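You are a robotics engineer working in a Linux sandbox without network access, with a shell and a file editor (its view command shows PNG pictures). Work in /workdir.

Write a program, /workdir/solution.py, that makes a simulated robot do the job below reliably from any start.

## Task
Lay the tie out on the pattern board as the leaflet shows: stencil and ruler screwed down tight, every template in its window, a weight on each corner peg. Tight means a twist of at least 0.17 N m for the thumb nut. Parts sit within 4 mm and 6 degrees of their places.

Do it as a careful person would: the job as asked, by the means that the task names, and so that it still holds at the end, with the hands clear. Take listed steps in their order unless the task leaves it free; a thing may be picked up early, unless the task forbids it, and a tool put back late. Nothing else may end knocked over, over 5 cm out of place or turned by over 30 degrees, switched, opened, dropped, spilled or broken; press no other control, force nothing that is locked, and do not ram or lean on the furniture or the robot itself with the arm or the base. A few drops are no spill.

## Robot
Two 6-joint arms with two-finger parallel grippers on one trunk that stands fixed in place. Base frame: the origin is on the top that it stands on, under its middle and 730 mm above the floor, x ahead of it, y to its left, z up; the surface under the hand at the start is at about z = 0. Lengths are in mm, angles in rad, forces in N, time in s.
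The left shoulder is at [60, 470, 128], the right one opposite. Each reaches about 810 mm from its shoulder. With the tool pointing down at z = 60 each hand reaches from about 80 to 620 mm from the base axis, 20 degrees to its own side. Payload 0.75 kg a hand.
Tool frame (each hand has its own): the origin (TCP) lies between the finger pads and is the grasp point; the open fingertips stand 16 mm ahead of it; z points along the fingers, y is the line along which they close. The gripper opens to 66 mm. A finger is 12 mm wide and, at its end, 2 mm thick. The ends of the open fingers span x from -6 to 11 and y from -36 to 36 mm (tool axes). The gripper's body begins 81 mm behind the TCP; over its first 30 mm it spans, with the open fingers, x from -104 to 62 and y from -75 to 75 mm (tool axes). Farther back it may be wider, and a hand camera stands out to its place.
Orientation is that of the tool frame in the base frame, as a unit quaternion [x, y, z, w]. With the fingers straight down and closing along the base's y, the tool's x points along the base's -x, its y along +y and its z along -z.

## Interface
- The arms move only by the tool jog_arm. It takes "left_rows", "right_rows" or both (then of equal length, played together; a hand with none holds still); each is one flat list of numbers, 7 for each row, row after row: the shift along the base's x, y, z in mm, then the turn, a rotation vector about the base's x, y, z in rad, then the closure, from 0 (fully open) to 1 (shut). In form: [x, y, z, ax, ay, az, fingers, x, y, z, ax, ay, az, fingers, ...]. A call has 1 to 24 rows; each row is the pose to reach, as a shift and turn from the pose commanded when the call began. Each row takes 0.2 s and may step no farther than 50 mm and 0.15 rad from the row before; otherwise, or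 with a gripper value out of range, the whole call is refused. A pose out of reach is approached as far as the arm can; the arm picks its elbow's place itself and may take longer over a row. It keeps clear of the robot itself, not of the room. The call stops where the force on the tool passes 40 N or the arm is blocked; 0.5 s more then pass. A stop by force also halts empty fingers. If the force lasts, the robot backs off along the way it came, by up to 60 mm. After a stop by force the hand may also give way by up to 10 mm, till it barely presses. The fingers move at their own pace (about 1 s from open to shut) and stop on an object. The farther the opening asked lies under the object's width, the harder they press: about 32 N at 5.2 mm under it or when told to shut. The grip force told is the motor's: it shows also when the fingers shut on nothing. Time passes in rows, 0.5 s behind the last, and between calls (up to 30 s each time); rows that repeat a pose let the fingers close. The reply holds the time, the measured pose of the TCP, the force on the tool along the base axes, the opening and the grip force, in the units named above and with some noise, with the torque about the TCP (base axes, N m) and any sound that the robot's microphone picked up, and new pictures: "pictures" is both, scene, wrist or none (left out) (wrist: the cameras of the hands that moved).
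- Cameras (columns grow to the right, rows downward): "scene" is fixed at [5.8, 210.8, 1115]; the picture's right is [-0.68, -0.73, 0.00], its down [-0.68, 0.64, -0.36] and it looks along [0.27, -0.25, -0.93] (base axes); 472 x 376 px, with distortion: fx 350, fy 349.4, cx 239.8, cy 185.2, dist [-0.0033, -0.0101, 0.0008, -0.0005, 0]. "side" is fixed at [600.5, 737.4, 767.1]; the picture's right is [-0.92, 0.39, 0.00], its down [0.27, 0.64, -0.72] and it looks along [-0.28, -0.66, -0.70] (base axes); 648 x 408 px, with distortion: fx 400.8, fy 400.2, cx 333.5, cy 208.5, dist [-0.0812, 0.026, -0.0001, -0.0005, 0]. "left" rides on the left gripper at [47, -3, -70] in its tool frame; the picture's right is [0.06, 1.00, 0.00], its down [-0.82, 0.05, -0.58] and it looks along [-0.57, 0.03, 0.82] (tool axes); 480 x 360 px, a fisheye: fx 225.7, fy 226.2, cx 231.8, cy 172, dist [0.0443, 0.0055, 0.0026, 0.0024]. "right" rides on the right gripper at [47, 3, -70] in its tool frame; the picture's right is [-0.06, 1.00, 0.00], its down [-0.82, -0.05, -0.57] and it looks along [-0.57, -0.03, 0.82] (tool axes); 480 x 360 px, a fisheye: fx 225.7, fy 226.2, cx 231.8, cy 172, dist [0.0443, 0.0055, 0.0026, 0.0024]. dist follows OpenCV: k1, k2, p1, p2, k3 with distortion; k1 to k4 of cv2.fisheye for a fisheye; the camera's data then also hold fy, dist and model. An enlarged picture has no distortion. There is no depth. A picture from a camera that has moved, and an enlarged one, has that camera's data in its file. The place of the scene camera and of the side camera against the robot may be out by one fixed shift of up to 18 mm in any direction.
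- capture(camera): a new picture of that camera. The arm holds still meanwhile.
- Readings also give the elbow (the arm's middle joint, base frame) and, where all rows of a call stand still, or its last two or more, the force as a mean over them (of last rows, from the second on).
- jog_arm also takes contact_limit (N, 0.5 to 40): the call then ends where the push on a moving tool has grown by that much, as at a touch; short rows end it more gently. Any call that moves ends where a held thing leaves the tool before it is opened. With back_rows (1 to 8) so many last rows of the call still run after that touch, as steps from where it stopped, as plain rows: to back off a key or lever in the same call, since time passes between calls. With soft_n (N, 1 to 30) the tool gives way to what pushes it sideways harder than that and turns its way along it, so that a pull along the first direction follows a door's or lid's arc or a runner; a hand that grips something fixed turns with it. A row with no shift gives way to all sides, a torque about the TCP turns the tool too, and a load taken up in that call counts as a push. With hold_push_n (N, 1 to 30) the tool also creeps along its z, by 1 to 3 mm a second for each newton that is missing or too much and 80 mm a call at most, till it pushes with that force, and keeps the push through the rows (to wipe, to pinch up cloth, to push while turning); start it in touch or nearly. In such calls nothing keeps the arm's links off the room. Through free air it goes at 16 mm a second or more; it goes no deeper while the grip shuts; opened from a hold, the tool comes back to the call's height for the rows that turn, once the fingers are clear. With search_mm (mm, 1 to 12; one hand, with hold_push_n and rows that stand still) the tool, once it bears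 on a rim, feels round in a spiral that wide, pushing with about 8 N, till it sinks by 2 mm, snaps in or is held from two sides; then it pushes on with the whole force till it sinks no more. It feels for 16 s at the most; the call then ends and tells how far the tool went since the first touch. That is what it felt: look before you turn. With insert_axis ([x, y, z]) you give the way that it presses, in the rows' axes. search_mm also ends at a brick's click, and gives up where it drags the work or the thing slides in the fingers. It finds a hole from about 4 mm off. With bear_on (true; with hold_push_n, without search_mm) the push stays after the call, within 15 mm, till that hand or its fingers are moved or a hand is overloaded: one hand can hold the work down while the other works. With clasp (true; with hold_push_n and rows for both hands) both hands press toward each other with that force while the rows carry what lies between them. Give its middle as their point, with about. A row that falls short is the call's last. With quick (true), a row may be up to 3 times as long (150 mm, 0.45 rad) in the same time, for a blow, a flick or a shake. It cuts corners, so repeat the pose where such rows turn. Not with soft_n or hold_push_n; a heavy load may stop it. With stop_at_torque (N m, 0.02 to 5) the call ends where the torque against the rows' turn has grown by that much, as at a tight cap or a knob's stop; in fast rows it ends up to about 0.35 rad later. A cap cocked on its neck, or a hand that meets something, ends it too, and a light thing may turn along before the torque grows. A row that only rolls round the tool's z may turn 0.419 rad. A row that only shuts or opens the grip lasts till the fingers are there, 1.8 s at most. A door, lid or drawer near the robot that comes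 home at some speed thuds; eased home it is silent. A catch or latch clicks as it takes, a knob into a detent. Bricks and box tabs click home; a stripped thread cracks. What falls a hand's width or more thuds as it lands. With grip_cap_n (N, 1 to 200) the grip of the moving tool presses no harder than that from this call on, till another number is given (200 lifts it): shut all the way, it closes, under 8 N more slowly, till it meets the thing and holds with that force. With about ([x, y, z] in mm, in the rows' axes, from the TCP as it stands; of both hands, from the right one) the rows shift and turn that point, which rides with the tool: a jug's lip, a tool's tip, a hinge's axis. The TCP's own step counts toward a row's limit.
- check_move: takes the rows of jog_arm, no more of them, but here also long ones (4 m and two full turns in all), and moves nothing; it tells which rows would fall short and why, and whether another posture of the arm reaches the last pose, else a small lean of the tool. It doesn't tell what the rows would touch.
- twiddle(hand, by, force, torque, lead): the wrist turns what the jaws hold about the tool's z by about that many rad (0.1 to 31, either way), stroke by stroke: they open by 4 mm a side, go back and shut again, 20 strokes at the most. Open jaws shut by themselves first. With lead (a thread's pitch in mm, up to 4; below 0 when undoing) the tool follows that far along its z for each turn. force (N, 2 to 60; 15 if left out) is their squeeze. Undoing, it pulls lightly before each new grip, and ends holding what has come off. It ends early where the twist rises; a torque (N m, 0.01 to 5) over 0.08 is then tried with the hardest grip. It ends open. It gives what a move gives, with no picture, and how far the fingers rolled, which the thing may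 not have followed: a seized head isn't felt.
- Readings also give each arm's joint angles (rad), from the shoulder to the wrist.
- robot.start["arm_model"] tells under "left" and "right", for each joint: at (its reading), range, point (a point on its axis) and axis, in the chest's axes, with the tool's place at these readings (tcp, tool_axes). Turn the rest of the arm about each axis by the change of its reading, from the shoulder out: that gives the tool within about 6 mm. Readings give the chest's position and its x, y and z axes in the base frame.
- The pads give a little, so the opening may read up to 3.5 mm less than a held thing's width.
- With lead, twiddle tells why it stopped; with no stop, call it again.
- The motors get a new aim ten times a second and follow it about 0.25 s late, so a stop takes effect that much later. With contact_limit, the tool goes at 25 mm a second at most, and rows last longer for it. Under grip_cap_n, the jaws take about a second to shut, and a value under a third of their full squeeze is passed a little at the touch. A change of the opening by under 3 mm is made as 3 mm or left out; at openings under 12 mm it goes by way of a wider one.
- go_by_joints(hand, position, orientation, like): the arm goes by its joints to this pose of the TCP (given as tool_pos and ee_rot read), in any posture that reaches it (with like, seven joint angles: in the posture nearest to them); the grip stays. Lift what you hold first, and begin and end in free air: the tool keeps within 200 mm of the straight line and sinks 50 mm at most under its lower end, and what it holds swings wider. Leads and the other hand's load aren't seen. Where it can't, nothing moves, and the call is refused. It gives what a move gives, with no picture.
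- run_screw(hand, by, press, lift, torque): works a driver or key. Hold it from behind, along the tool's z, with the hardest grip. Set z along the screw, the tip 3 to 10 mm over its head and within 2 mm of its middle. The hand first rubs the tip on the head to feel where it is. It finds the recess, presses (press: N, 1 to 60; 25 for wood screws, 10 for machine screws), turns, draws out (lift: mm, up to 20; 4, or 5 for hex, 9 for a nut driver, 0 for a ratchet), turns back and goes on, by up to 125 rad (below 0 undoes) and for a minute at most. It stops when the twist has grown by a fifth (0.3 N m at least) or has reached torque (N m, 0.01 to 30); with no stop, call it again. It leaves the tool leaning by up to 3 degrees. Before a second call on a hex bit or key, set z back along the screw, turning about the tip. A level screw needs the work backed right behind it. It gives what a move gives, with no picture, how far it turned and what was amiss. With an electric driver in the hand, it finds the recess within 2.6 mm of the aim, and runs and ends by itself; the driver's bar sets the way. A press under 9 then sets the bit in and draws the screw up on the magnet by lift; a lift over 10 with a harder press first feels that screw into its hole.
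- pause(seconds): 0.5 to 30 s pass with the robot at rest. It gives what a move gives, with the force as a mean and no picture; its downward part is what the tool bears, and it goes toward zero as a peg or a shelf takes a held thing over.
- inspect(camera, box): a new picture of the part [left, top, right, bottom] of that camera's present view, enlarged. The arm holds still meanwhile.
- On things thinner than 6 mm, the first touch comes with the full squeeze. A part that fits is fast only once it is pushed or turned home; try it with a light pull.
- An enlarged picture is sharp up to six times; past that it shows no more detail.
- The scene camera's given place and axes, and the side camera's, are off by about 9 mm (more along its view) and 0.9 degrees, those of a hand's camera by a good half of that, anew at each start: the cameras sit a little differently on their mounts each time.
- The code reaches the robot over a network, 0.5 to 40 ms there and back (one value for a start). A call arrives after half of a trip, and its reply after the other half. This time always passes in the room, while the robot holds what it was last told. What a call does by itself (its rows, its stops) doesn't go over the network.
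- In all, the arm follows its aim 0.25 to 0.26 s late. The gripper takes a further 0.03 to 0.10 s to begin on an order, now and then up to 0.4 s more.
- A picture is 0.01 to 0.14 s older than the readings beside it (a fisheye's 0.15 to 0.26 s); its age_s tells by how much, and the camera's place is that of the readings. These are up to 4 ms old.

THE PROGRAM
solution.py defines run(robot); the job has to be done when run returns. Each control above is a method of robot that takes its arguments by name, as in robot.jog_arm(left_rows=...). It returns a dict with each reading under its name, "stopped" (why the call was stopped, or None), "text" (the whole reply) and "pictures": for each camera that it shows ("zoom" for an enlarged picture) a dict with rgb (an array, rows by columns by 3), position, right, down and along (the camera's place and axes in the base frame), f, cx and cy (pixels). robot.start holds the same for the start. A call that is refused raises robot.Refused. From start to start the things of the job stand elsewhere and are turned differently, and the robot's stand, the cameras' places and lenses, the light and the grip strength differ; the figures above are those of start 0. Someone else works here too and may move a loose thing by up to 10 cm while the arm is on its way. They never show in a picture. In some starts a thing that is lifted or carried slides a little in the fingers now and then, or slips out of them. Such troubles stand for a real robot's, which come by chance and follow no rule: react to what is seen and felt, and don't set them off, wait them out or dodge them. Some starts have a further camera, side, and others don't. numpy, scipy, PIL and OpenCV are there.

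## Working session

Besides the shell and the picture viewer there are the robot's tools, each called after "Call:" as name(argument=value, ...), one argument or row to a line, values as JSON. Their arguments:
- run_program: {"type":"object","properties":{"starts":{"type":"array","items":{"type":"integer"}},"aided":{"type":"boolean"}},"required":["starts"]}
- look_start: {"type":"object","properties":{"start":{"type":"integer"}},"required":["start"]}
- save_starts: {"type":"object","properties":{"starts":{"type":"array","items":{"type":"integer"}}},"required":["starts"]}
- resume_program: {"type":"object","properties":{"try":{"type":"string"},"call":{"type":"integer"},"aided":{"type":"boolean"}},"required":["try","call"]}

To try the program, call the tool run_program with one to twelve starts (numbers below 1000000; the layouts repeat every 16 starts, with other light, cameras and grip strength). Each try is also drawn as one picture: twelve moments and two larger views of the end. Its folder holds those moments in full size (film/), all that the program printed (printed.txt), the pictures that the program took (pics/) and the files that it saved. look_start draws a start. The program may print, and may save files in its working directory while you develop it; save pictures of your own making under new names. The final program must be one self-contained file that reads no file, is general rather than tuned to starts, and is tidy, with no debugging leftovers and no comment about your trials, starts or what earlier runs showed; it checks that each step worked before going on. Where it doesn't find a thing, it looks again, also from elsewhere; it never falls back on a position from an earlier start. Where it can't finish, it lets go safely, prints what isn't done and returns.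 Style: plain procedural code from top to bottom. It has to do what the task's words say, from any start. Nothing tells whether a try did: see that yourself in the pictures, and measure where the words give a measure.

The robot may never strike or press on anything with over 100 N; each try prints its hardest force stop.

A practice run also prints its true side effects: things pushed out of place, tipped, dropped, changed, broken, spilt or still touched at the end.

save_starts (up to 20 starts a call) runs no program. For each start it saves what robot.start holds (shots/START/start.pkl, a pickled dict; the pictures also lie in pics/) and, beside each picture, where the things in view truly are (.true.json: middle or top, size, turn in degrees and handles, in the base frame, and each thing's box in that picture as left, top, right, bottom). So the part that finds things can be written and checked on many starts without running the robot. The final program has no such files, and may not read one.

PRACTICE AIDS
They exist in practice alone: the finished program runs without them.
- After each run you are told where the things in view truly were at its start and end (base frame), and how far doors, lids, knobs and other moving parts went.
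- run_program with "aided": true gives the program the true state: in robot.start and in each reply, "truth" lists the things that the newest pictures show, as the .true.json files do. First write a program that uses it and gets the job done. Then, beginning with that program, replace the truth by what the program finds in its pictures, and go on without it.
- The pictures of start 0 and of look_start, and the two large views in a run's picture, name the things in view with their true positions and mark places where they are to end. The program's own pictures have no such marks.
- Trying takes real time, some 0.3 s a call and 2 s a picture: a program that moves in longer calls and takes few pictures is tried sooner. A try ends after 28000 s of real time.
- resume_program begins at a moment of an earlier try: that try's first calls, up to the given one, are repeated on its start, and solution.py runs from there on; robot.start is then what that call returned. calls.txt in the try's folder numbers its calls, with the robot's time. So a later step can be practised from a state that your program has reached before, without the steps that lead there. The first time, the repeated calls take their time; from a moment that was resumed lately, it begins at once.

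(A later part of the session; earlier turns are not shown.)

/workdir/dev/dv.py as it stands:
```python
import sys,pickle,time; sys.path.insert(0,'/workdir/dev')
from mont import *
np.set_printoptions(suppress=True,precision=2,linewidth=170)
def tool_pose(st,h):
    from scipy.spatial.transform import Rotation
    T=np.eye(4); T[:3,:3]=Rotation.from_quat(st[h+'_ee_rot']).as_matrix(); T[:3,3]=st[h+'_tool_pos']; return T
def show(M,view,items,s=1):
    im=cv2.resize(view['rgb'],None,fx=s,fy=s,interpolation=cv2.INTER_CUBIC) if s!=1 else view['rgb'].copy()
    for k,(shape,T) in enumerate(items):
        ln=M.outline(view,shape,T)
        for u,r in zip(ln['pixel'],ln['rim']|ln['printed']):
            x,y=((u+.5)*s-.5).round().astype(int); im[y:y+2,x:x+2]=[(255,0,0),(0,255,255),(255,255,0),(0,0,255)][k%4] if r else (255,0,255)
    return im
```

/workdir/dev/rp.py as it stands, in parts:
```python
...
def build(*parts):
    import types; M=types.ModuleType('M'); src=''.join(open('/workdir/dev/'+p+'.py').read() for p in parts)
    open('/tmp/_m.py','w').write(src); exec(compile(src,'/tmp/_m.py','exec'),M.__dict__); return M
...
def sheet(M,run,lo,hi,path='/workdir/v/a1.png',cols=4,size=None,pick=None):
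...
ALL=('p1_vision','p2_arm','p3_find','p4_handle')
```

```bash
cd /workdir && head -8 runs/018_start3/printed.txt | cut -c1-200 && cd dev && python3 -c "
from rp import *
M=build(*ALL); sheet(M,'018',10,97,size=0.85)"
```

```text
restored left 0.3
restored right 2.24
[0] [('pattern board', [394.0, -26.0, 28.0]), ('tie stencil', [393.0, -26.0, 37.0]), ('guide ruler', [331.0, -26.0, 32.0])]
[0] INSTALL nut left 0.0 False 24.7 0.0
[5] pick nut 0.92 0.47 [ 78.6  250.36   1.5 ] [-1.45 -1.06 -2.58] 0.54
[7] at grip True [1.29 0.6  0.19 0.28]
[8] closed 24.1 20.2 [1.35 0.11 0.19 0.06]
[11] hold 0.81 58 0.39 [ 0.43 -0.38 -0.85] [-0.67 -0.33  1.07] 24.1
```

```bash
cd /workdir && wc -l dev/p*.py dev/z_log.py dev/e1*.py
```

```text
  548 dev/p1_vision.py
  261 dev/p2_arm.py
  130 dev/p3_find.py
  346 dev/p4_handle.py
   51 dev/z_log.py
   16 dev/e1.py
   14 dev/e10.py
    6 dev/e11.py
 1372 total
```

```bash
cd /workdir && cat dev/p1_vision.py
```

```text
"""Lays the tie out on the pattern board in the leaflet's order.

Every part is found by fitting its edges in the pictures. The board also serves to calibrate the arms, and each part
is brought to its place by what the hand's camera sees. Lengths are in mm, poses are 4 x 4 matrices.
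"""
from types import SimpleNamespace

import cv2
import numpy as np
from numpy.linalg import inv, norm
from scipy.spatial import ConvexHull
from scipy.spatial.transform import Rotation

# ---------------------------------------------------------------- geometry

EX, EY, EZ = np.eye(3)


def unit(v):
    v = np.asarray(v, float)
    return v / (norm(v, axis=-1, keepdims=True) + 1e-12)


def turn(vector):
    return Rotation.from_rotvec(vector).as_matrix()


def turn_of(matrix):
    return Rotation.from_matrix(matrix[:3, :3]).as_rotvec()


def squared(axes):
    u, _, v = np.linalg.svd(np.array(axes, float).T)
    return u @ v


def frame(place=(0, 0, 0), axes=np.eye(3)):
    pose = np.eye(4)
    pose[:3, :3], pose[:3, 3] = axes, place
    return pose


def flat(x, y, z, yaw=0.0):
    return frame((x, y, z), turn(EZ * yaw))


def carried(pose, points):
    return np.asarray(points, float) @ pose[:3, :3].T + pose[:3, 3]


def yaw_of(pose):
    return np.arctan2(pose[1, 0] - pose[0, 1], pose[0, 0] + pose[1, 1])


def tilt_of(pose):
    return np.arccos(np.clip(pose[2, 2], -1, 1))


def wrapped(angle):
    return (angle + np.pi) % (2 * np.pi) - np.pi


def screw(twist):
    """The motion of a twist (shift, turn), or of many."""
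    v, w = twist[..., :3], twist[..., 3:]
    a = norm(w, axis=-1, keepdims=True) + 1e-5
    wv = np.cross(w, v)
    pose = np.zeros(twist.shape[:-1] + (4, 4))
    pose[..., :3, :3] = turn(w)
    pose[..., :3, 3] = v + (1 - np.cos(a)) / a ** 2 * wv + (a - np.sin(a)) / a ** 3 * np.cross(w, wv)
    pose[..., 3, 3] = 1
    return pose


def twist_of(pose):
    w, p = turn_of(pose), pose[:3, 3]
    a = norm(w) + 1e-4
    wp = np.cross(w, p)
    return np.r_[p - wp / 2 + (1 - a / 2 / np.tan(a / 2)) / a ** 2 * np.cross(w, wp), w]


def adjoint(pose):
    """Takes twists from the axes of a pose into those in which the pose is given."""
    axes = pose[:3, :3]
    return np.block([[axes, np.cross(pose[:3, 3], axes.T).T], [np.zeros((3, 3)), axes]])


def doubt(pose, shift, degrees):
    """The covariance of a pose that may be off by so much along and about its own axes."""
    root = adjoint(pose) * np.r_[np.ones(3) * shift, np.ones(3) * np.radians(degrees)]
    return root @ root.T


def clipped(polygon, normal, level):
    kept = []
    for a, b in zip(polygon, np.roll(polygon, -1, 0)):
        s, t = a @ normal - level, b @ normal - level
        if s <= 0:
            kept.append(a)
        if s * t < 0:
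            kept.append(a + (b - a) * s / (s - t))
    return np.array(kept)


def outward(polygon):
    """The side normals of an anticlockwise polygon."""
    sides = np.roll(polygon, -1, 0) - polygon
    return unit(np.c_[sides[:, 1], -sides[:, 0]])


def inset(polygon, gap):
    normals = outward(polygon)
    levels = (normals * polygon).sum(1) - gap
    return np.array([np.linalg.solve(normals[[i - 1, i]], levels[[i - 1, i]]) for i in range(len(polygon))])


def centroid(polygon):
    following = np.roll(polygon, -1, 0)
    areas = polygon[:, 0] * following[:, 1] - polygon[:, 1] * following[:, 0]
    return (polygon + following).T @ areas / 3 / areas.sum()


def rectangle(half_x, half_y, x=0.0, y=0.0):
    return np.array([(1, 1), (-1, 1), (-1, -1), (1, -1)]) * [half_x, half_y] + [x, y]


def circle(radius, x=0.0, y=0.0, sides=28):
    angles = np.arange(sides) * 2 * np.pi / sides
    return np.c_[x + radius * np.cos(angles), y + radius * np.sin(angles)]


def raised(polygon, *heights):
    return np.vstack([np.c_[polygon, np.full(len(polygon), z)] for z in heights])


# ---------------------------------------------------------------- shapes: edge samples and the bodies that hide them

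SHARP, SMOOTH, PRINTED = range(3)
SAMPLE_KEYS = ('point', 'along', 'face', 'other', 'radius', 'kind', 'tint', 'body')


def edge(a, b, face, other, tint, spacing, kind=SHARP, radius=0.0, body=-1):
    """Samples on the edge from a to b between two faces. A rounded edge is kept as the axis of its rounding."""
    a, b, face, other = (np.array(v, float) for v in (a, b, face, other))
    length = norm(b - a)
    count = max(1, int(round(length / spacing)))
    margin = min(0.45, (0.6 + 1.2 * radius) / length)
    steps = margin + (1 - 2 * margin) * (np.arange(count) + 0.5) / count
    points = a + steps[:, None] * (b - a) - radius * (face + other) / (1 + max(face @ other, -0.7))
    values = (unit(b - a), face, other, radius, kind, tint, body)
    shape = {key: np.array([value] * count) for key, value in zip(SAMPLE_KEYS[1:], values)}
    return dict(shape, point=points, hulls=[], plates=[])


def joined(*shapes):
    whole = {key: np.concatenate([shape[key] for shape in shapes]) for key in SAMPLE_KEYS}
    firsts = np.cumsum([0] + [len(shape['hulls']) for shape in shapes])
    whole['body'] = np.concatenate([np.where(s['body'] < 0, -1, s['body'] + n) for s, n in zip(shapes, firsts)])
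    whole['hulls'] = [hull for shape in shapes for hull in shape['hulls']]
    whole['plates'] = [plate for shape in shapes for plate in shape['plates']]
    return whole


def placed(shape, pose):
    moved = dict(shape, point=carried(pose, shape['point']))
    for key in ('along', 'face', 'other'):
        moved[key] = shape[key] @ pose[:3, :3].T
    back = inv(pose)
    moved['hulls'] = [planes @ back for planes in shape['hulls']]
    moved['plates'] = [(into @ back, mask, thickness) for into, mask, thickness in shape['plates']]
    return moved


def only(shape, keep):
    return dict(shape, **{key: shape[key][keep] for key in SAMPLE_KEYS})


def blind(shape):
    """The shape as a thing that hides others but isn't looked for."""
    return only(shape, slice(0))


def solid(corners, tint, spacing, radius=0.0):
    hull = ConvexHull(corners)
    edges = []
    for i, triangle in enumerate(hull.simplices):
        for k, j in enumerate(hull.neighbors[i]):
            face, other = hull.equations[i, :3], hull.equations[j, :3]
            if j > i and face @ other < 0.9999:
                a, b = corners[np.delete(triangle, k)]
                edges.append(edge(a, b, face, other, tint, spacing, SMOOTH if face @ other > 0.6 else SHARP, radius, 0))
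    return dict(joined(*edges), hulls=[np.unique(hull.equations.round(5), axis=0)])


def plate(rim, holes, thickness, tint, spacing):
    """A plate with holes whose underside lies at z = 0."""
    edges = []
    mask = np.zeros((1200, 1200), np.uint8)
    for polygon, sign in [(rim, 1)] + [(hole, -1) for hole in holes]:
        cv2.fillPoly(mask, [np.round((polygon * 4 + 600) * 16).astype(np.int32)], int(sign > 0), shift=4)
        for a, b, normal in zip(polygon, np.roll(polygon, -1, 0), outward(polygon) * sign):
            step = spacing if sign > 0 else spacing / 2
            edges.append(edge([*a, thickness], [*b, thickness], EZ, [*normal, 0], tint, step))
            edges.append(edge([*a, 0], [*b, 0], -EZ, [*normal, 0], tint, step))
    return dict(joined(*edges), plates=[(np.eye(4), cv2.erode(mask, np.ones((3, 3))), thickness)])


def printed(points, z, tint, spacing, closed=True):
    pairs = list(zip(points, np.roll(points, -1, 0)))[:None if closed else -1]
    return joined(*[edge([*a, z], [*b, z], EZ, EZ, tint, spacing, PRINTED) for a, b in pairs])


def crossed(shape, eye, ends, own=None):
    """Which of the sight lines from the eye to these points pass through the shape."""
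    hit = np.zeros(len(ends), bool)
    for number, planes in enumerate(shape['hulls']):
        start, slope = planes[:, :3] @ eye + planes[:, 3], (ends - eye) @ planes[:, :3].T
        with np.errstate(divide='ignore', invalid='ignore'):
            cut = -start / slope
        enters, leaves = np.where(slope < 0, cut, 0).max(1), np.where(slope >= 0, cut, 0.999).min(1)
        hit |= (enters < np.minimum(leaves, 0.999)) & (True if own is None else own != number)
    for into, mask, thickness in shape['plates']:
        start, slope = carried(into, eye), (ends - eye) @ into[:3, :3].T
        for z in (0, thickness):
            cut = (z - start[2]) / (slope[:, 2] + 1e-9)
            cell = np.clip(np.round((start[:2] + cut[:, None] * slope[:, :2]) * 4 + 600), 0, 1199).astype(int)
            hit |= (cut > 0) & (cut < 0.999) & (mask[cell[:, 1], cell[:, 0]] > 0)
    return hit


# ---------------------------------------------------------------- the parts

MAT_TOP, BOARD_TOP, STENCIL_THICK, RULER_THICK = 9.0, 24.0, 4.0, 5.0
STUD_HIGH, PEG_HIGH, NUT_HIGH, WEIGHT_THICK, HANDLE_TOP = 22.0, 14.0, 15.0, 5.0, 24.0
STUDS = [(-63.0, 95.0), (-63.0, -95.0)]
PEGS = [(75.0, 158.0), (75.0, -158.0), (-75.0, 158.0), (-75.0, -158.0)]
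TIE_AXIS = np.array([22.0, 0.0])
TIE = np.array([(21, 100), (-21, 100), (-12, 64), (-31, -66), (0, -103), (31, -66), (12, 64)], float)
COLLAR = np.array([(27, 103), (19.5, 72), (54, 58), (43, 100)])
CUT = np.array([0.45, 1.0])
STENCIL_HANDLE = (-21.0, 0.0)
NUT_HEAD, NUT_COLLAR = raised(circle(12.35), 5, NUT_HIGH), raised(circle(7), 0, 5)
PAD_X, TIP = 3.1, 17.8


def blade(upper, lower):
    return clipped(clipped(TIE[2:], CUT, upper), -CUT, -lower)


WINDOWS = {name: polygon + TIE_AXIS for name, polygon in {
    'red': TIE[[0, 1, 2, 6]], 'blue': blade(200, 24), 'yellow': blade(24, -15), 'purple': blade(-15, -54),
    'orange': blade(-54, -200), 'teal': COLLAR, 'pink': (COLLAR * [-1, 1])[::-1]}.items()}
OPENINGS = [TIE + TIE_AXIS, WINDOWS['teal'], WINDOWS['pink']]


def template_shape(colour):
    window = WINDOWS[colour]
    return joined(solid(raised(inset(window, 0.4) - centroid(window), 0, 8), colour, 1.5, 0.8),
                  solid(raised(rectangle(7, 5), 4, HANDLE_TOP), colour, 2.0, 1.0))


def board_shape():
    slab = solid(raised(rectangle(110, 190), -15, 0), 'pale', 5.0, 0.5)
    pegs = [solid(np.vstack([raised(circle(8, *at), 0, PEG_HIGH - 3), raised(circle(5.6, *at), PEG_HIGH)]), 'wood', 3.0)
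            for at in PEGS]
    studs = [blind(solid(raised(circle(3.3, *at, sides=8), 0, STUD_HIGH), 'steel', 9.0)) for at in STUDS]
    cuts = [WINDOWS['red'][2:], WINDOWS['yellow'][[0, -1]], WINDOWS['purple'][[0, -1]], WINDOWS['orange'][[0, -1]],
            np.array([(0, 100), (0, -188)]) + TIE_AXIS]
    lines = [printed(polygon, 0, 'ink', 4.0) for polygon in OPENINGS] + [printed(c, 0, 'ink', 4.0, False) for c in cuts]
    return joined(only(slab, slab['point'][:, 2] > -1), *pegs, *studs, *lines)


def stencil_shape():
    holes = [circle(3.4, *at, sides=12) for at in STUDS]
    handle = solid(raised(rectangle(6, 16, *STENCIL_HANDLE), 2, HANDLE_TOP), 'green', 9.0, 1.0)
    return joined(plate(rectangle(88, 120), OPENINGS + holes, STENCIL_THICK, 'green', 5.0), blind(handle))


def ruler_shape():
    holes = [circle(3.4, 0, y, sides=12) for _, y in STUDS]
    stripe = plate(rectangle(15, 113), [rectangle(12, 110)], 0.02, 'stripe', 4.0)
    return joined(plate(rectangle(22.5, 120), holes, RULER_THICK, 'pale', 5.0), placed(stripe, frame(EZ * RULER_THICK)))


def nut_shape():
    bore = plate(circle(12.3), [circle(3.25, sides=12)], NUT_HIGH, 'brass', 2.0)
    bore = only(dict(bore, plates=[]), norm(bore['point'][:, :2], axis=1) < 5)
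    return joined(solid(NUT_HEAD, 'brass', 1.5), solid(NUT_COLLAR, 'brass', 1.5), bore)


def finger_shape(opening):
    """The outlines of both fingers in the tool frame, and their bodies with a little to spare."""
    pieces = []
    for side in (-1, 1):
        def at(*points):
            return (np.array(points, float) + [PAD_X, opening / 2, 0]) * [1, side, 1] + EZ * (TIP - 16)
        near, far, far_end, outer, outer_end = at((4.9, 0, 16), (-4.9, 0, 16), (-27.2, 6.2, -45), (4.9, 1.8, 16), (14.2, 22, -30))
        pieces.append(edge(near, far, -side * EY, EZ, 'dark', 1.0))
        pieces.append(edge(far, far_end, -side * EY, -EX + 0.37 * EZ, 'dark', 2.0))
        pieces.append(edge(outer, outer_end, EX + 0.2 * EZ, side * EY + 0.44 * EZ, 'dark', 1.5))
        blade_ = at((5.6, -0.7, 16.6), (-5.6, -0.7, 16.6), (5.6, 2.6, 16.6), (-5.6, 2.6, 16.6),
                    (-34, 7, -62), (22, 7, -62), (22, 37, -62), (-34, 37, -62))
        root = at(*[(x, y, z) for x, z in ((13, -36), (21, -43), (25, -55), (22, -80), (-20, -80)) for y in (6, 45)])
        pieces += [blind(solid(blade_, 'dark', 50.0)), blind(solid(root, 'dark', 50.0))]
    return joined(*pieces)


SHAPES = {colour: template_shape(colour) for colour in WINDOWS}
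SHAPES.update(board=board_shape(), stencil=stencil_shape(), ruler=ruler_shape(), nut=nut_shape(),
              weight=plate(circle(24.8), [circle(9, sides=16)], WEIGHT_THICK, 'steel', 2.5))
SHAPES['fallen nut'] = SHAPES['nut']
SHAPES['nut'] = only(SHAPES['nut'], SHAPES['nut']['point'][:, 2] > NUT_HIGH - 0.1)

# ---------------------------------------------------------------- pictures

# Hue, its tolerance, and the least and greatest strength, in the plane of log(red / green) and log(blue / green).
TINTS = {'blue': (123, 24, 0.27, 9), 'purple': (58, 17, 0.3, 9), 'pink': (25, 15, 0.24, 9), 'red': (-4, 15, 0.5, 9),
         'orange': (-47, 15, 0.56, 9), 'yellow': (-80, 13, 0.58, 9), 'brass': (-75, 16, 0.62, 9),
         'teal': (177, 28, 0.28, 9), 'green': (-128, 30, 0.125, 0.7), 'stripe': (-115, 25, 0.3, 9),
         'wood': (-58, 22, 0.2, 1.0)}
NO_FIT = {'told': np.zeros((6, 6)), 'share': 0.0, 'count': 0, 'merit': 0.0}


def ramp(value, middle, width):
    return np.clip(0.5 + (value - middle) / width, 0, 1)


def likeness(rgb, tint):
    """How well white-balanced colours agree with a tint, from 0 to 1."""
    level = rgb.mean(-1)
    if tint == 'dark':
        return 1 - ramp(level, 85, 70)
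    logs = np.log(np.maximum(rgb, 0) + 8)
    a, b = logs[..., 0] - logs[..., 1], logs[..., 2] - logs[..., 1]
    strength = np.hypot(a, b)
    if tint in ('pale', 'steel', 'ink'):
        return (1 - ramp(strength, 0.19, 0.1)) * ramp(level, 105 if tint == 'pale' else 75, 70)
    hue, tolerance, least, most = TINTS[tint]
    off = np.abs(wrapped(np.arctan2(b, a) - np.radians(hue)))
    return ((1 - ramp(np.degrees(off), tolerance, 0.6 * tolerance)) * ramp(strength, least, 0.5 * least)
            * (1 - ramp(strength, most, 0.3 * most)) * ramp(level, 14, 12))


def white_of(rgb):
    """The colour cast of a picture, from its bright and nearly neutral pixels."""
    logs = np.log(cv2.blur(rgb, (3, 3))[::3, ::3].reshape(-1, 3) + 8.0)
    cast = (logs - logs[:, 1:2])[(logs[:, 1] > 4.8) & (logs.max(1) < 5.52)]
    cast = cast[np.abs(cast - [0.08, 0, -0.06]).max(1) < 0.16]
    return np.exp(np.median(cast, 0) if len(cast) > 50 else [0.08, 0, -0.06]).astype(np.float32)


def read_pose(picture):
    return frame(picture['position'], squared([picture['right'], picture['down'], picture['along']]))


def prepared(picture, white, blockers=()):
    """A picture ready for fitting. The blockers are shapes in the camera's axes that may hide what is looked for."""
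    image = cv2.GaussianBlur(picture['rgb'].astype(np.float32) / white, (0, 0), 0.7)
    return dict(picture, image=image, blockers=list(blockers), maps={})


def project(view, points):
    x, y, z = points[..., 0], points[..., 1], points[..., 2]
    if view.get('model') == 'fisheye':
        k, r = view['dist'], np.hypot(x, y) + 1e-9
        angle = np.arctan2(r, z)
        square = np.minimum(angle ** 2, 2.5)
        scale = angle * (1 + square * (k[0] + square * (k[1] + square * (k[2] + square * k[3])))) / r
    else:
        scale = 1 / np.maximum(z, 1e-3)
        if view.get('model') == 'radial':
            square = np.minimum((x * x + y * y) * scale ** 2, 2.0)
            scale = scale * (1 + square * (view['dist'][0] + square * view['dist'][1]))
    return np.stack([view['f'] * x * scale + view['cx'], view.get('fy', view['f']) * y * scale + view['cy']], -1)


def sight(view, pixels):
    """The directions in which pixels look, in the camera's axes."""
    wanted = (np.asarray(pixels, float) - [view['cx'], view['cy']]) / view['f']
    guess = wanted.copy()
    for _ in range(8):
        r = norm(guess, axis=-1, keepdims=True) + 1e-9
        angle = r if view.get('model') == 'fisheye' else np.arctan(r)
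        rays = np.concatenate([np.sin(angle) * guess / r, np.cos(angle)], -1)
        guess = guess + 0.85 * (wanted - (project(view, rays) - [view['cx'], view['cy']]) / view['f'])
    return rays


def inside(view, pixels, margin=5):
    rows, columns = view['image'].shape[:2]
    x, y = pixels[..., 0], pixels[..., 1]
    within = (x > margin) & (x < columns - 1 - margin) & (y > margin) & (y < rows - 1 - margin)
    if view.get('model') == 'fisheye':
        within &= np.hypot(x - view['cx'], y - view['cy']) < 1.08 * view['f'] - margin
    return within


def sampled(image, pixels):
    pixels = np.clip(pixels, -9, 4000).astype(np.float32)
    return cv2.remap(image, pixels[..., 0], pixels[..., 1], cv2.INTER_LINEAR)


def outline(view, shape, pose, most=700):
    """The edge samples that the camera can see of a shape at this pose (in the camera's axes)."""
    eye = inv(pose)[:3, 3]
    back = unit(eye - shape['point'])
    front, other = (shape['face'] * back).sum(1), (shape['other'] * back).sum(1)
    rim = (front > 0) != (other > 0)
    keep = rim | (shape['kind'] != SMOOTH) & (np.minimum(front, other) > np.where(shape['tint'] == 'brass', 0, 0.17))
    keep &= inside(view, project(view, carried(pose, shape['point'])))
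    part, back, rim = only(shape, keep), back[keep], rim[keep]
    between = unit(part['face'] + part['other'])
    across = unit(np.cross(part['along'], back))
    across *= np.where((across * between).sum(1, keepdims=True) < 0, -1, 1)
    points = part['point'] + part['radius'][:, None] * np.where(rim[:, None], across, between)
    seen = carried(pose, points)
    free = ~crossed(shape, eye, points + 0.3 * back, part['body'])
    for blocker in view['blockers']:
        free &= ~crossed(blocker, np.zeros(3), seen * 0.995)
    chosen = np.flatnonzero(free)
    chosen = chosen[np.linspace(0, len(chosen) - 1, min(most, len(chosen))).astype(int)]
    seen, pixels = seen[chosen], project(view, seen[chosen])
    tangent = unit(project(view, seen + 0.05 * part['along'][chosen] @ pose[:3, :3].T) - pixels)
    normal = np.c_[tangent[:, 1], -tangent[:, 0]]
    beside = project(view, seen + 0.05 * across[chosen] @ pose[:3, :3].T) - pixels
    normal *= np.where((normal * beside).sum(1, keepdims=True) < 0, -1, 1)
    return {'point': seen, 'pixel': pixels, 'normal': normal, 'tint': part['tint'][chosen], 'rim': rim[chosen],
            'printed': part['kind'][chosen] == PRINTED, 'handle': (part['body'][chosen] == 1) & np.isin(part['tint'][chosen], list(WINDOWS))}


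def edge_candidates(view, line, reach):
    """For each sample, the places along its normal where the picture has an edge, and how well each suits it."""
    steps = np.arange(-reach - 4, reach + 4.1, 1.0)
    tangent = np.c_[-line['normal'][:, 1], line['normal'][:, 0]]
    track = line['pixel'][:, None] + steps[:, None] * line['normal'][:, None]
    rgb = sum(sampled(view['image'], track + shift * tangent[:, None]) for shift in (-1.2, 0, 1.2)) / 3
    level = rgb[..., :2].mean(-1)

    def at(values, shift):
        return values[:, 3 + shift:values.shape[1] - 3 + shift]

    ridge = (at(level, -2) + at(level, 2)) / 2 - at(level, 0)
    power = np.where(line['printed'][:, None], ridge, norm(at(rgb, 1) - at(rgb, -1), axis=-1))
    suits = np.zeros_like(power)
    for tint in np.unique(line['tint']):
        rows = line['tint'] == tint
        like, tone = likeness(rgb[rows], tint), level[rows]
        within, beyond = np.maximum(at(like, -2), at(like, -3)), np.minimum(at(like, 2), at(like, 3))
        lighter = ramp(at(tone, -2) - at(tone, 2), 0, 8)
        if tint == 'ink':
            fit = np.minimum(at(like, -3), at(like, 3)) * ramp(np.minimum(at(tone, -3), at(tone, 3)) - at(tone, 0), 2, 3)
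        elif tint == 'dark':
            fit = within * (1 - lighter)
        elif tint == 'pale':
            fit = within * (0.3 + 0.7 * lighter)
        elif tint == 'steel':
            fit = np.maximum(within, beyond)
        elif tint == 'brass':
            fit = np.maximum(within, beyond) - 0.5 * np.minimum(within, beyond)
        else:
            fit = within * np.where(line['rim'][rows, None], 1 - 0.85 * beyond, 0.35 * beyond)
        suits[rows] = fit
    left, middle, right = power[:, :-2], power[:, 1:-1], power[:, 2:]
    peak = (middle > left) & (middle >= right) & (middle > 2)
    offsets = steps[4:-4] + np.clip(0.5 * (left - right) / np.minimum(left - 2 * middle + right, -1e-6), -1, 1)
    enough = np.where(line['printed'][:, None], 5.0, 16.0)
    return offsets, peak * suits[:, 1:-1] * middle ** 2 / (middle ** 2 + enough ** 2) * inside(view, track[:, 4:-4], 3)


def fit(view, shape, pose, spread, reach=8, start=None):
    """Fits a shape to a picture, from an expected pose in the camera's axes and its covariance.

    Gives the pose, what the picture tells of it (an information matrix), the share of the outline that is matched,
    and the number of matched samples.
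    """
    expected, firmness = pose, inv(spread)
    pose = pose if start is None else start
    result = dict(NO_FIT, pose=pose)
    for span in [r for r in (40, 24, 14, 8) if r < reach * 0.8] * (reach > 8) + [5, 4][reach < 6:] + [3]:
        span = reach if result['count'] == 0 else span
        line = outline(view, shape, pose)
        if len(line['point']) < 8:
            return dict(NO_FIT, pose=pose)
        offsets, merit = edge_candidates(view, line, span)
        slope = np.stack([((project(view, line['point'] + 0.02 * e) - line['pixel']) * line['normal']).sum(1) / 0.02
                          for e in np.eye(3)], -1)
        slope = np.c_[slope, np.cross(line['point'], slope)]
        strayed, step, rows = twist_of(pose @ inv(expected)), np.zeros(6), np.arange(len(slope))
        grain = max(1.0, 0.2 * view['f'] / norm(line['point'], axis=1).mean())
        worth = min(1.0, 60 / len(rows)) / (0.5 * grain) ** 2
        for width in np.geomspace(max(span * 0.6, grain), max(span * 0.15, 0.7 * grain), 6):
            pull = merit * np.exp(-0.5 * ((offsets - (slope @ step)[:, None]) / width) ** 2)
            best = pull.argmax(1)
            weight = pull[rows, best]
            told = worth * (slope.T * weight) @ slope
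            step = np.linalg.solve(told + firmness, worth * slope.T @ (weight * offsets[rows, best]) - firmness @ strayed)
        pose = screw(step) @ pose
        matched = (merit * (np.abs(offsets - (slope @ step)[:, None]) < 1.5 * grain)).max(1) > 0.3
        telling = (line['rim'] | line['printed'] | np.isin(line['tint'], ('brass', 'steel'))) & ~line['handle']
        result = {'pose': pose, 'told': told, 'count': max(1, int(matched.sum())),
                  'share': matched[telling].sum() / max(8, telling.sum()), 'merit': weight.mean()}
    return result


def tint_map(view, tint, blur):
    """Slopes of a picture's likeness to a tint; for ink, the closeness of a thin dark line."""
    if (tint, 0) not in view['maps']:
        like = likeness(view['image'], tint)
        if tint == 'ink':
            level = view['image'][..., :2].mean(-1)
            dip = cv2.morphologyEx(level, cv2.MORPH_BLACKHAT, np.ones((5, 5)))
            like = ramp(dip, 12, 14) * cv2.erode(cv2.dilate(like, np.ones((5, 5))), np.ones((9, 9)))
        view['maps'][tint, 0] = like.astype(np.float32)
    if blur and (tint, blur) not in view['maps']:
        soft = cv2.GaussianBlur(view['maps'][tint, 0], (0, 0), blur) * blur
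        view['maps'][tint, blur] = soft if tint == 'ink' else np.dstack(np.gradient(soft)[::-1]) * 2.5
    return view['maps'][tint, blur]


def agreement(view, line, motions, blur):
    """How well an outline lies on the picture's edges after each of many motions."""
    pixels = project(view, line['point'] @ motions[:, :3, :3].transpose(0, 2, 1) + motions[:, None, :3, 3])
    total = np.zeros(len(motions))
    for tint in np.unique(line['tint']):
        rows = (line['tint'] == tint) & (line['rim'] | (tint == 'ink'))
        if rows.any():
            values = sampled(tint_map(view, tint, blur), pixels[:, rows])
            total += (np.minimum(values, 0.6) if tint == 'ink' else -(values * line['normal'][rows]).sum(-1)).sum(1)
    return total


def search(view, shape, pose, spread, tries=3):
    """Like fit, for a pose that may be far off: tries many poses and narrows them down before fitting."""
    random = np.random.default_rng(0)
    line = outline(view, shape, pose, 160)
    if len(line['point']) < 8:
        return dict(NO_FIT, pose=pose)
    root = np.linalg.cholesky(spread + 1e-12 * np.eye(6))
    kept = np.zeros((1, 6))
    for count, scale, blur in ((6000, 1.2, 7), (2500, 0.35, 4), (2000, 0.15, 2)):
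        trial = kept[random.integers(len(kept), size=count)] + scale * random.normal(size=(count, 6))
        motions = screw(trial @ root.T)
        score = agreement(view, line, motions, blur) - 0.002 * len(line['point']) * (trial ** 2).sum(1)
        order = np.argsort(-score)[:40]
        kept = trial[order]
    fits = [fit(view, shape, pose, spread, 8, motions[i] @ pose) for i in order[[0, 4, 15, 30][:tries]]]
    return max(fits, key=lambda found: found['share'] * np.sqrt(found['count']))
```

```bash
cd /workdir && cat dev/p2_arm.py
```

```text
# ---------------------------------------------------------------- the arms

JOINTS = [0, 1, 3, 4, 5, 6]
DOWN = frame(axes=np.diag([-1.0, 1.0, -1.0]))
WRIST, REACH, WIDEST = (0.0, 0.0, -200.0), 594.0, 66.0
JUMP = np.array([4, 7, 7, 7, 10, 8]) / 1000  # the least that a stuck joint moves


def new_arm(robot, hand):
    model, chest = robot.start['arm_model'][hand], np.array(robot.start['chest position'], float)
    axes, points = unit(np.array(model['axis'])[JOINTS]), np.array(model['point'])[JOINTS] + chest
    arm = SimpleNamespace(robot=robot, hand=hand, side=np.sign(points[1, 1]), shoulder=points[1],
                          twists=np.c_[np.cross(points, axes), axes], zero=np.array(model['at'])[JOINTS],
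                          home=frame(model['tcp'] + chest, squared(model['tool_axes'])),
                          limits=np.array(model['range'])[JOINTS], offsets=np.zeros(6), closure=0.0, held=None)
    note(arm, robot.start)
    picture = robot.start['pictures'][hand]
    arm.aim, arm.white = arm.angles, white_of(picture['rgb'])
    arm.mount = arm.given_mount = inv(arm.pose) @ read_pose(picture)
    return arm


def chain(arm, angles):
    """The tool's pose at these joint angles, and the twist that each joint gives it."""
    pose, columns = np.eye(4), []
    for twist, motion in zip(arm.twists, screw(arm.twists * (angles - arm.zero)[:, None])):
        columns.append(adjoint(pose) @ twist)
        pose = pose @ motion
    return pose @ arm.home, np.array(columns).T


def solved(arm, pose, angles):
    """The joint angles near these that give this pose."""
    for _ in range(25):
        reached, jacobian = chain(arm, angles)
        step = np.linalg.lstsq(jacobian, twist_of(pose @ inv(reached)), rcond=1e-7)[0]
        angles = angles + step * min(1, 0.4 / (np.abs(step).max() + 1e-12))
        if np.abs(step).max() < 1e-4:
            break
    return angles


def bearing(arm, point):
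    return np.arctan2(point[1] - arm.shoulder[1], point[0] - arm.shoulder[0])


def posture(arm, pose):
    """The joint angles for a pose of the tool, or None where the arm can't take it with some room to spare."""
    wrist = carried(pose, WRIST)
    if not 190 < norm(wrist - arm.shoulder) < REACH:
        return None
    way = bearing(arm, wrist)
    angles = solved(arm, pose, np.array([-way, 0.2, 1.6, 0.0, 1.3, wrapped(yaw_of(pose @ DOWN) - way)]))
    read = angles - arm.offsets
    within = np.all(read > arm.limits[:, 0] + 0.1) and np.all(read < arm.limits[:, 1] - 0.1)
    if within and abs(read[3]) < 1.3 and read[4] > 0.25 and np.abs(chain(arm, angles)[0] - pose).max() < 0.01:
        return angles
    return None


def note(arm, reply):
    """Takes over a reply's readings. The pose reads finer than the joints, so the angles are taken from it."""
    hand = arm.hand
    read = frame(reply[hand + '_tool_pos'], Rotation.from_quat(reply[hand + '_ee_rot']).as_matrix())
    arm.angles = solved(arm, read, np.array(reply[hand + '_joint angles'])[JOINTS])
    arm.pose = chain(arm, arm.angles + arm.offsets)[0]
    arm.opening = reply[hand + '_gripper_width']
    return reply


def play(arm):
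    """How far each joint's aim has to lead before friction lets it follow."""
    return np.array([4.5, 3 + 0.016 * norm((arm.pose[:3, 3] - arm.shoulder)[:2]), 3.5, 2, 3, 5]) / 1000


def jog(arm, aims, **options):
    """Sends the joints' aims, row by row, and keeps track of the last one."""
    for first in range(0, len(aims), 24):
        start, rows = chain(arm, arm.aim)[0], []
        for aim in aims[first:first + 24]:
            pose = chain(arm, aim)[0]
            rows += [*(pose - start)[:3, 3], *turn_of(pose @ inv(start)), arm.closure]
        reply = note(arm, arm.robot.jog_arm(**{arm.hand + '_rows': [float(value) for value in rows]}, **options))
        arm.aim = arm.angles if reply['stopped'] else aim
        if reply['stopped']:
            break
    return reply


def route(arm, pose, step):
    """Joint angles, as they read, along a way to a pose that bends round the shoulder."""
    start, end = arm.angles + arm.offsets, posture(arm, pose)
    if end is None or norm((pose - arm.pose)[:3]) < 10 and norm(turn_of(pose @ inv(arm.pose))) < 0.3:
        end = solved(arm, pose, start)
    ends = np.array([(norm(p[:2] - arm.shoulder[:2]), bearing(arm, p), p[2]) for p in (arm.pose[:3, 3], pose[:3, 3])])
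    length = norm((ends[1] - ends[0]) * [1, ends[:, 0].max(), 1])
    spin = max(norm(turn_of(pose @ inv(arm.pose))), abs((end - start) @ [-1, 0, 0, 0, 0, 1]), np.abs(end - start).max())
    count = int(max(length / step, spin / 0.1)) + 1
    path = []
    for share in np.arange(1, count + 1) / count:
        angles = start + share * (end - start)
        radius, way, z = ends[0] + share * (ends[1] - ends[0])
        place = (arm.shoulder[0] + radius * np.cos(way), arm.shoulder[1] + radius * np.sin(way), z)
        path.append(solved(arm, frame(place, chain(arm, angles)[0][:3, :3]), angles) - arm.offsets)


def move(arm, pose, step=30.0, **options):
    """Moves the tool to a pose, each joint's aim leading by its play."""
    path = route(arm, pose, step)
    way = np.diff(np.vstack([arm.angles, path]), axis=0)
    aims = path + play(arm) * np.clip(way * len(path) / 0.008, -1, 1)
    reply = jog(arm, np.vstack([aims, aims[-1:]]), **options)
    if not reply['stopped']:
        arm.aim = arm.aim + 0.7 * np.clip(arm.angles - path[-1], -0.03, 0.03)
    return reply


def miss(arm, pose):
    """How far the tool is from a pose: sideways, in height, in yaw and in tilt."""
    shift, spin = (pose - arm.pose)[:3, 3], np.degrees(turn_of(pose @ inv(arm.pose)))
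    return np.array([norm(shift[:2]), abs(shift[2]), abs(spin[2]), norm(spin[:2])])


def settle(arm, pose, within=(1.2, 1.5, 1.5, 1.5), tries=8):
    """Closes in on a pose. The joints stick and then jump, so only those are driven that promise to help."""
    if norm((pose - arm.pose)[:3, 3]) > 9 or max(miss(arm, pose)[2:]) > 3:
        move(arm, pose)
    scale = 1 / np.array([within[0], within[0], within[1], *np.radians([within[3], within[3], within[2]])])
    for _ in range(tries):
        if np.all(miss(arm, pose) < within):
            return True
        jacobian = scale[:, None] * adjoint(frame(-arm.pose[:3, 3])) @ chain(arm, arm.angles + arm.offsets)[1]
        error = scale * np.r_[(pose - arm.pose)[:3, 3], turn_of(pose @ inv(arm.pose))]
        choices = []
        for number in range(1, 64):
            columns = jacobian * (number >> np.arange(6) & 1)
            steps = np.linalg.solve(columns.T @ columns + 100 * np.eye(6), columns.T @ error)
            choices.append((norm(error - columns @ steps) ** 2 + norm(columns * 0.0022) ** 2, number, steps))
        steps = min(choices)[2]
        start, way = arm.angles, np.sign(steps)
        back = start - way * (np.abs(steps) < JUMP) * (JUMP + play(arm))
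        jog(arm, [back] * int(np.any(back != start)) + [start + steps + way * play(arm)] * 2)
        arm.aim = arm.aim + 0.5 * (arm.angles - start - steps)
    return bool(np.all(miss(arm, pose) < within))


def set_fingers(arm, opening, **options):
    arm.closure = float(np.clip(1 - opening / WIDEST, 0, 1))
    return jog(arm, [arm.aim] * 3, **options)


def pointing(x, y, z, yaw, lean=(0.0, 0.0)):
    """A pose of the tool that points down, or leans by a turn about a level axis."""
    return frame((x, y, z), turn([*lean, 0]) @ turn(EZ * yaw)) @ DOWN


def rest(arm):
    move(arm, pointing(arm.shoulder[0] + 250, arm.shoulder[1], 230, 0))


def look(arm, at=None, radius=0.0):
    """A picture of the hand's camera, enlarged round a point if one is given."""
    blockers = [placed(finger_shape(arm.opening), inv(arm.mount))]
    eye = arm.pose @ arm.mount
    if at is None:
        picture = arm.lens = arm.robot.capture(camera=arm.hand)['pictures'][arm.hand]
    else:
        point = carried(inv(eye), at)
        half = np.clip(arm.lens['f'] * radius / norm(point), 40, 150)
        middle = np.clip(project(arm.lens, point), half, np.array(arm.lens['rgb'].shape[1::-1]) - half)
        box = [int(value) for value in (*(middle - half), *(middle + half))]
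        picture = arm.robot.inspect(camera=arm.hand, box=box)['pictures']['zoom']
        eye = eye @ frame(axes=read_pose(arm.lens)[:3, :3].T @ read_pose(picture)[:3, :3])
    return dict(prepared(picture, arm.white, blockers), eye=eye)


# ---------------------------------------------------------------- calibration

# What may be off: the board's pose; then for each arm its joints' zeros and its camera's mount.
BOARD_DOUBT = np.r_[20, 20, 0.3, np.radians([0.1, 0.1, 2])]
ARM_DOUBT = np.r_[np.radians([1.2, 1, 1, 3, 2, 3]), 6, 6, 11, np.radians([0.6, 0.6, 0.6])]


def expected(job, arm, angles):
    """Where the hand's camera should see the board (without angles: its fingers), and how that varies with the errors."""
    slope, first = np.zeros((6, 30)), 6 if arm.side > 0 else 18
    slope[:, first + 6:first + 12] = -np.eye(6)
    if angles is None:
        return inv(arm.mount), slope
    tool, jacobian = chain(arm, angles + arm.offsets)
    back = inv(tool @ arm.mount)
    slope[:, :6], slope[:, first:first + 6] = adjoint(back @ job.board), -adjoint(back) @ jacobian
    return back @ job.board, slope


def adjust(job):
    """Finds the errors that explain all sightings best."""
    for _ in range(3):
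        normal = np.diag(np.r_[BOARD_DOUBT, ARM_DOUBT, ARM_DOUBT] ** -2)
        pull = -normal @ job.errors
        for arm, angles, seen, firmness in job.sightings:
            pose, slope = expected(job, arm, angles)
            off = twist_of(seen @ inv(pose))
            strain = off @ inv(inv(firmness) + slope @ job.spread @ slope.T) @ off
            weighted = slope.T @ firmness / (1 + strain / 30)
            normal, pull = normal + weighted @ slope, pull + weighted @ off
        job.errors = job.errors + np.linalg.solve(normal, pull)
        job.board = job.first_board @ screw(job.errors[:6])
        for arm, errors in zip(job.arms, job.errors[6:].reshape(2, 12)):
            arm.offsets, arm.mount = errors[:6], arm.given_mount @ screw(errors[6:])
            arm.pose = chain(arm, arm.angles + arm.offsets)[0]
    job.spread = inv(normal)


def take_sighting(job, arm, of_fingers=False):
    view, angles = look(arm), None if of_fingers else arm.angles
    pose, slope = expected(job, arm, angles)
    slack = doubt(inv(arm.mount), 0.3, 0.4 if of_fingers else 0.1)
    spread = 2 * slope @ job.spread @ slope.T + 9 * slack
    if of_fingers:
        found = search(dict(view, blockers=[]), dict(finger_shape(arm.opening), hulls=[]), pose, spread)
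    else:
        found = search(view, SHAPES['board'], pose, spread)
    if found['share'] > 0.62 and found['count'] > 40:
        job.sightings.append((arm, angles, found['pose'], inv(inv(found['told'] + inv(100 * spread)) + slack)))
        adjust(job)
        return True
    return False


def over_board(job, arm, x, y, z, roll, out=0.0, aside=0.0):
    """A pose over the arm's half of the board, rolled and leaning against the way in which the arm reaches."""
    place = carried(job.board, (x, arm.side * y, z))
    way = bearing(arm, place)
    return pointing(*place, way + arm.side * roll, (turn(EZ * way) @ [aside, -out, 0])[:2])


def calibrate(job, arm):
    """Finds the camera's mount from the fingers against the white board, and the joints' zeros from views of it."""
    good = 0
    for y, roll, opening in ((90, 0.0, 66), (110, -0.4, 40), (100, 0.3, 54), (120, -0.2, 30)):
        if good < 2:
            move(arm, over_board(job, arm, -50, y, 70, roll))
            set_fingers(arm, opening)
            good += take_sighting(job, arm, of_fingers=True)
    set_fingers(arm, WIDEST)
    views = 0
    for stand in ((-50, 100, 130, 0, 0, 0), (-40, 110, 90, -1.3, 0, 0), (-20, 90, 80, -2.4, 0, 0), (-10, 20, 140, -2.2, 0.5, 0),
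                  (-60, 150, 200, -0.6, -0.1, 0.25), (-20, 0, 110, 0, 0.5, -0.3), (-90, 170, 90, 0.2, -0.2, 0),
                  (-80, 60, 160, 1.0, 0.2, 0.3), (-40, 60, 80, 1.3, 0.1, -0.2), (10, 70, 70, 2.4, 0.1, 0),
                  (20, 130, 100, 1.9, 0.3, 0), (-60, 40, 70, 0.8, 0, 0)):
        pose = over_board(job, arm, *stand)
        if posture(arm, pose) is not None:
            move(arm, pose)
            set_fingers(arm, WIDEST)
            views += take_sighting(job, arm)
    rest(arm)
    return good > 0 and views >= 5
```

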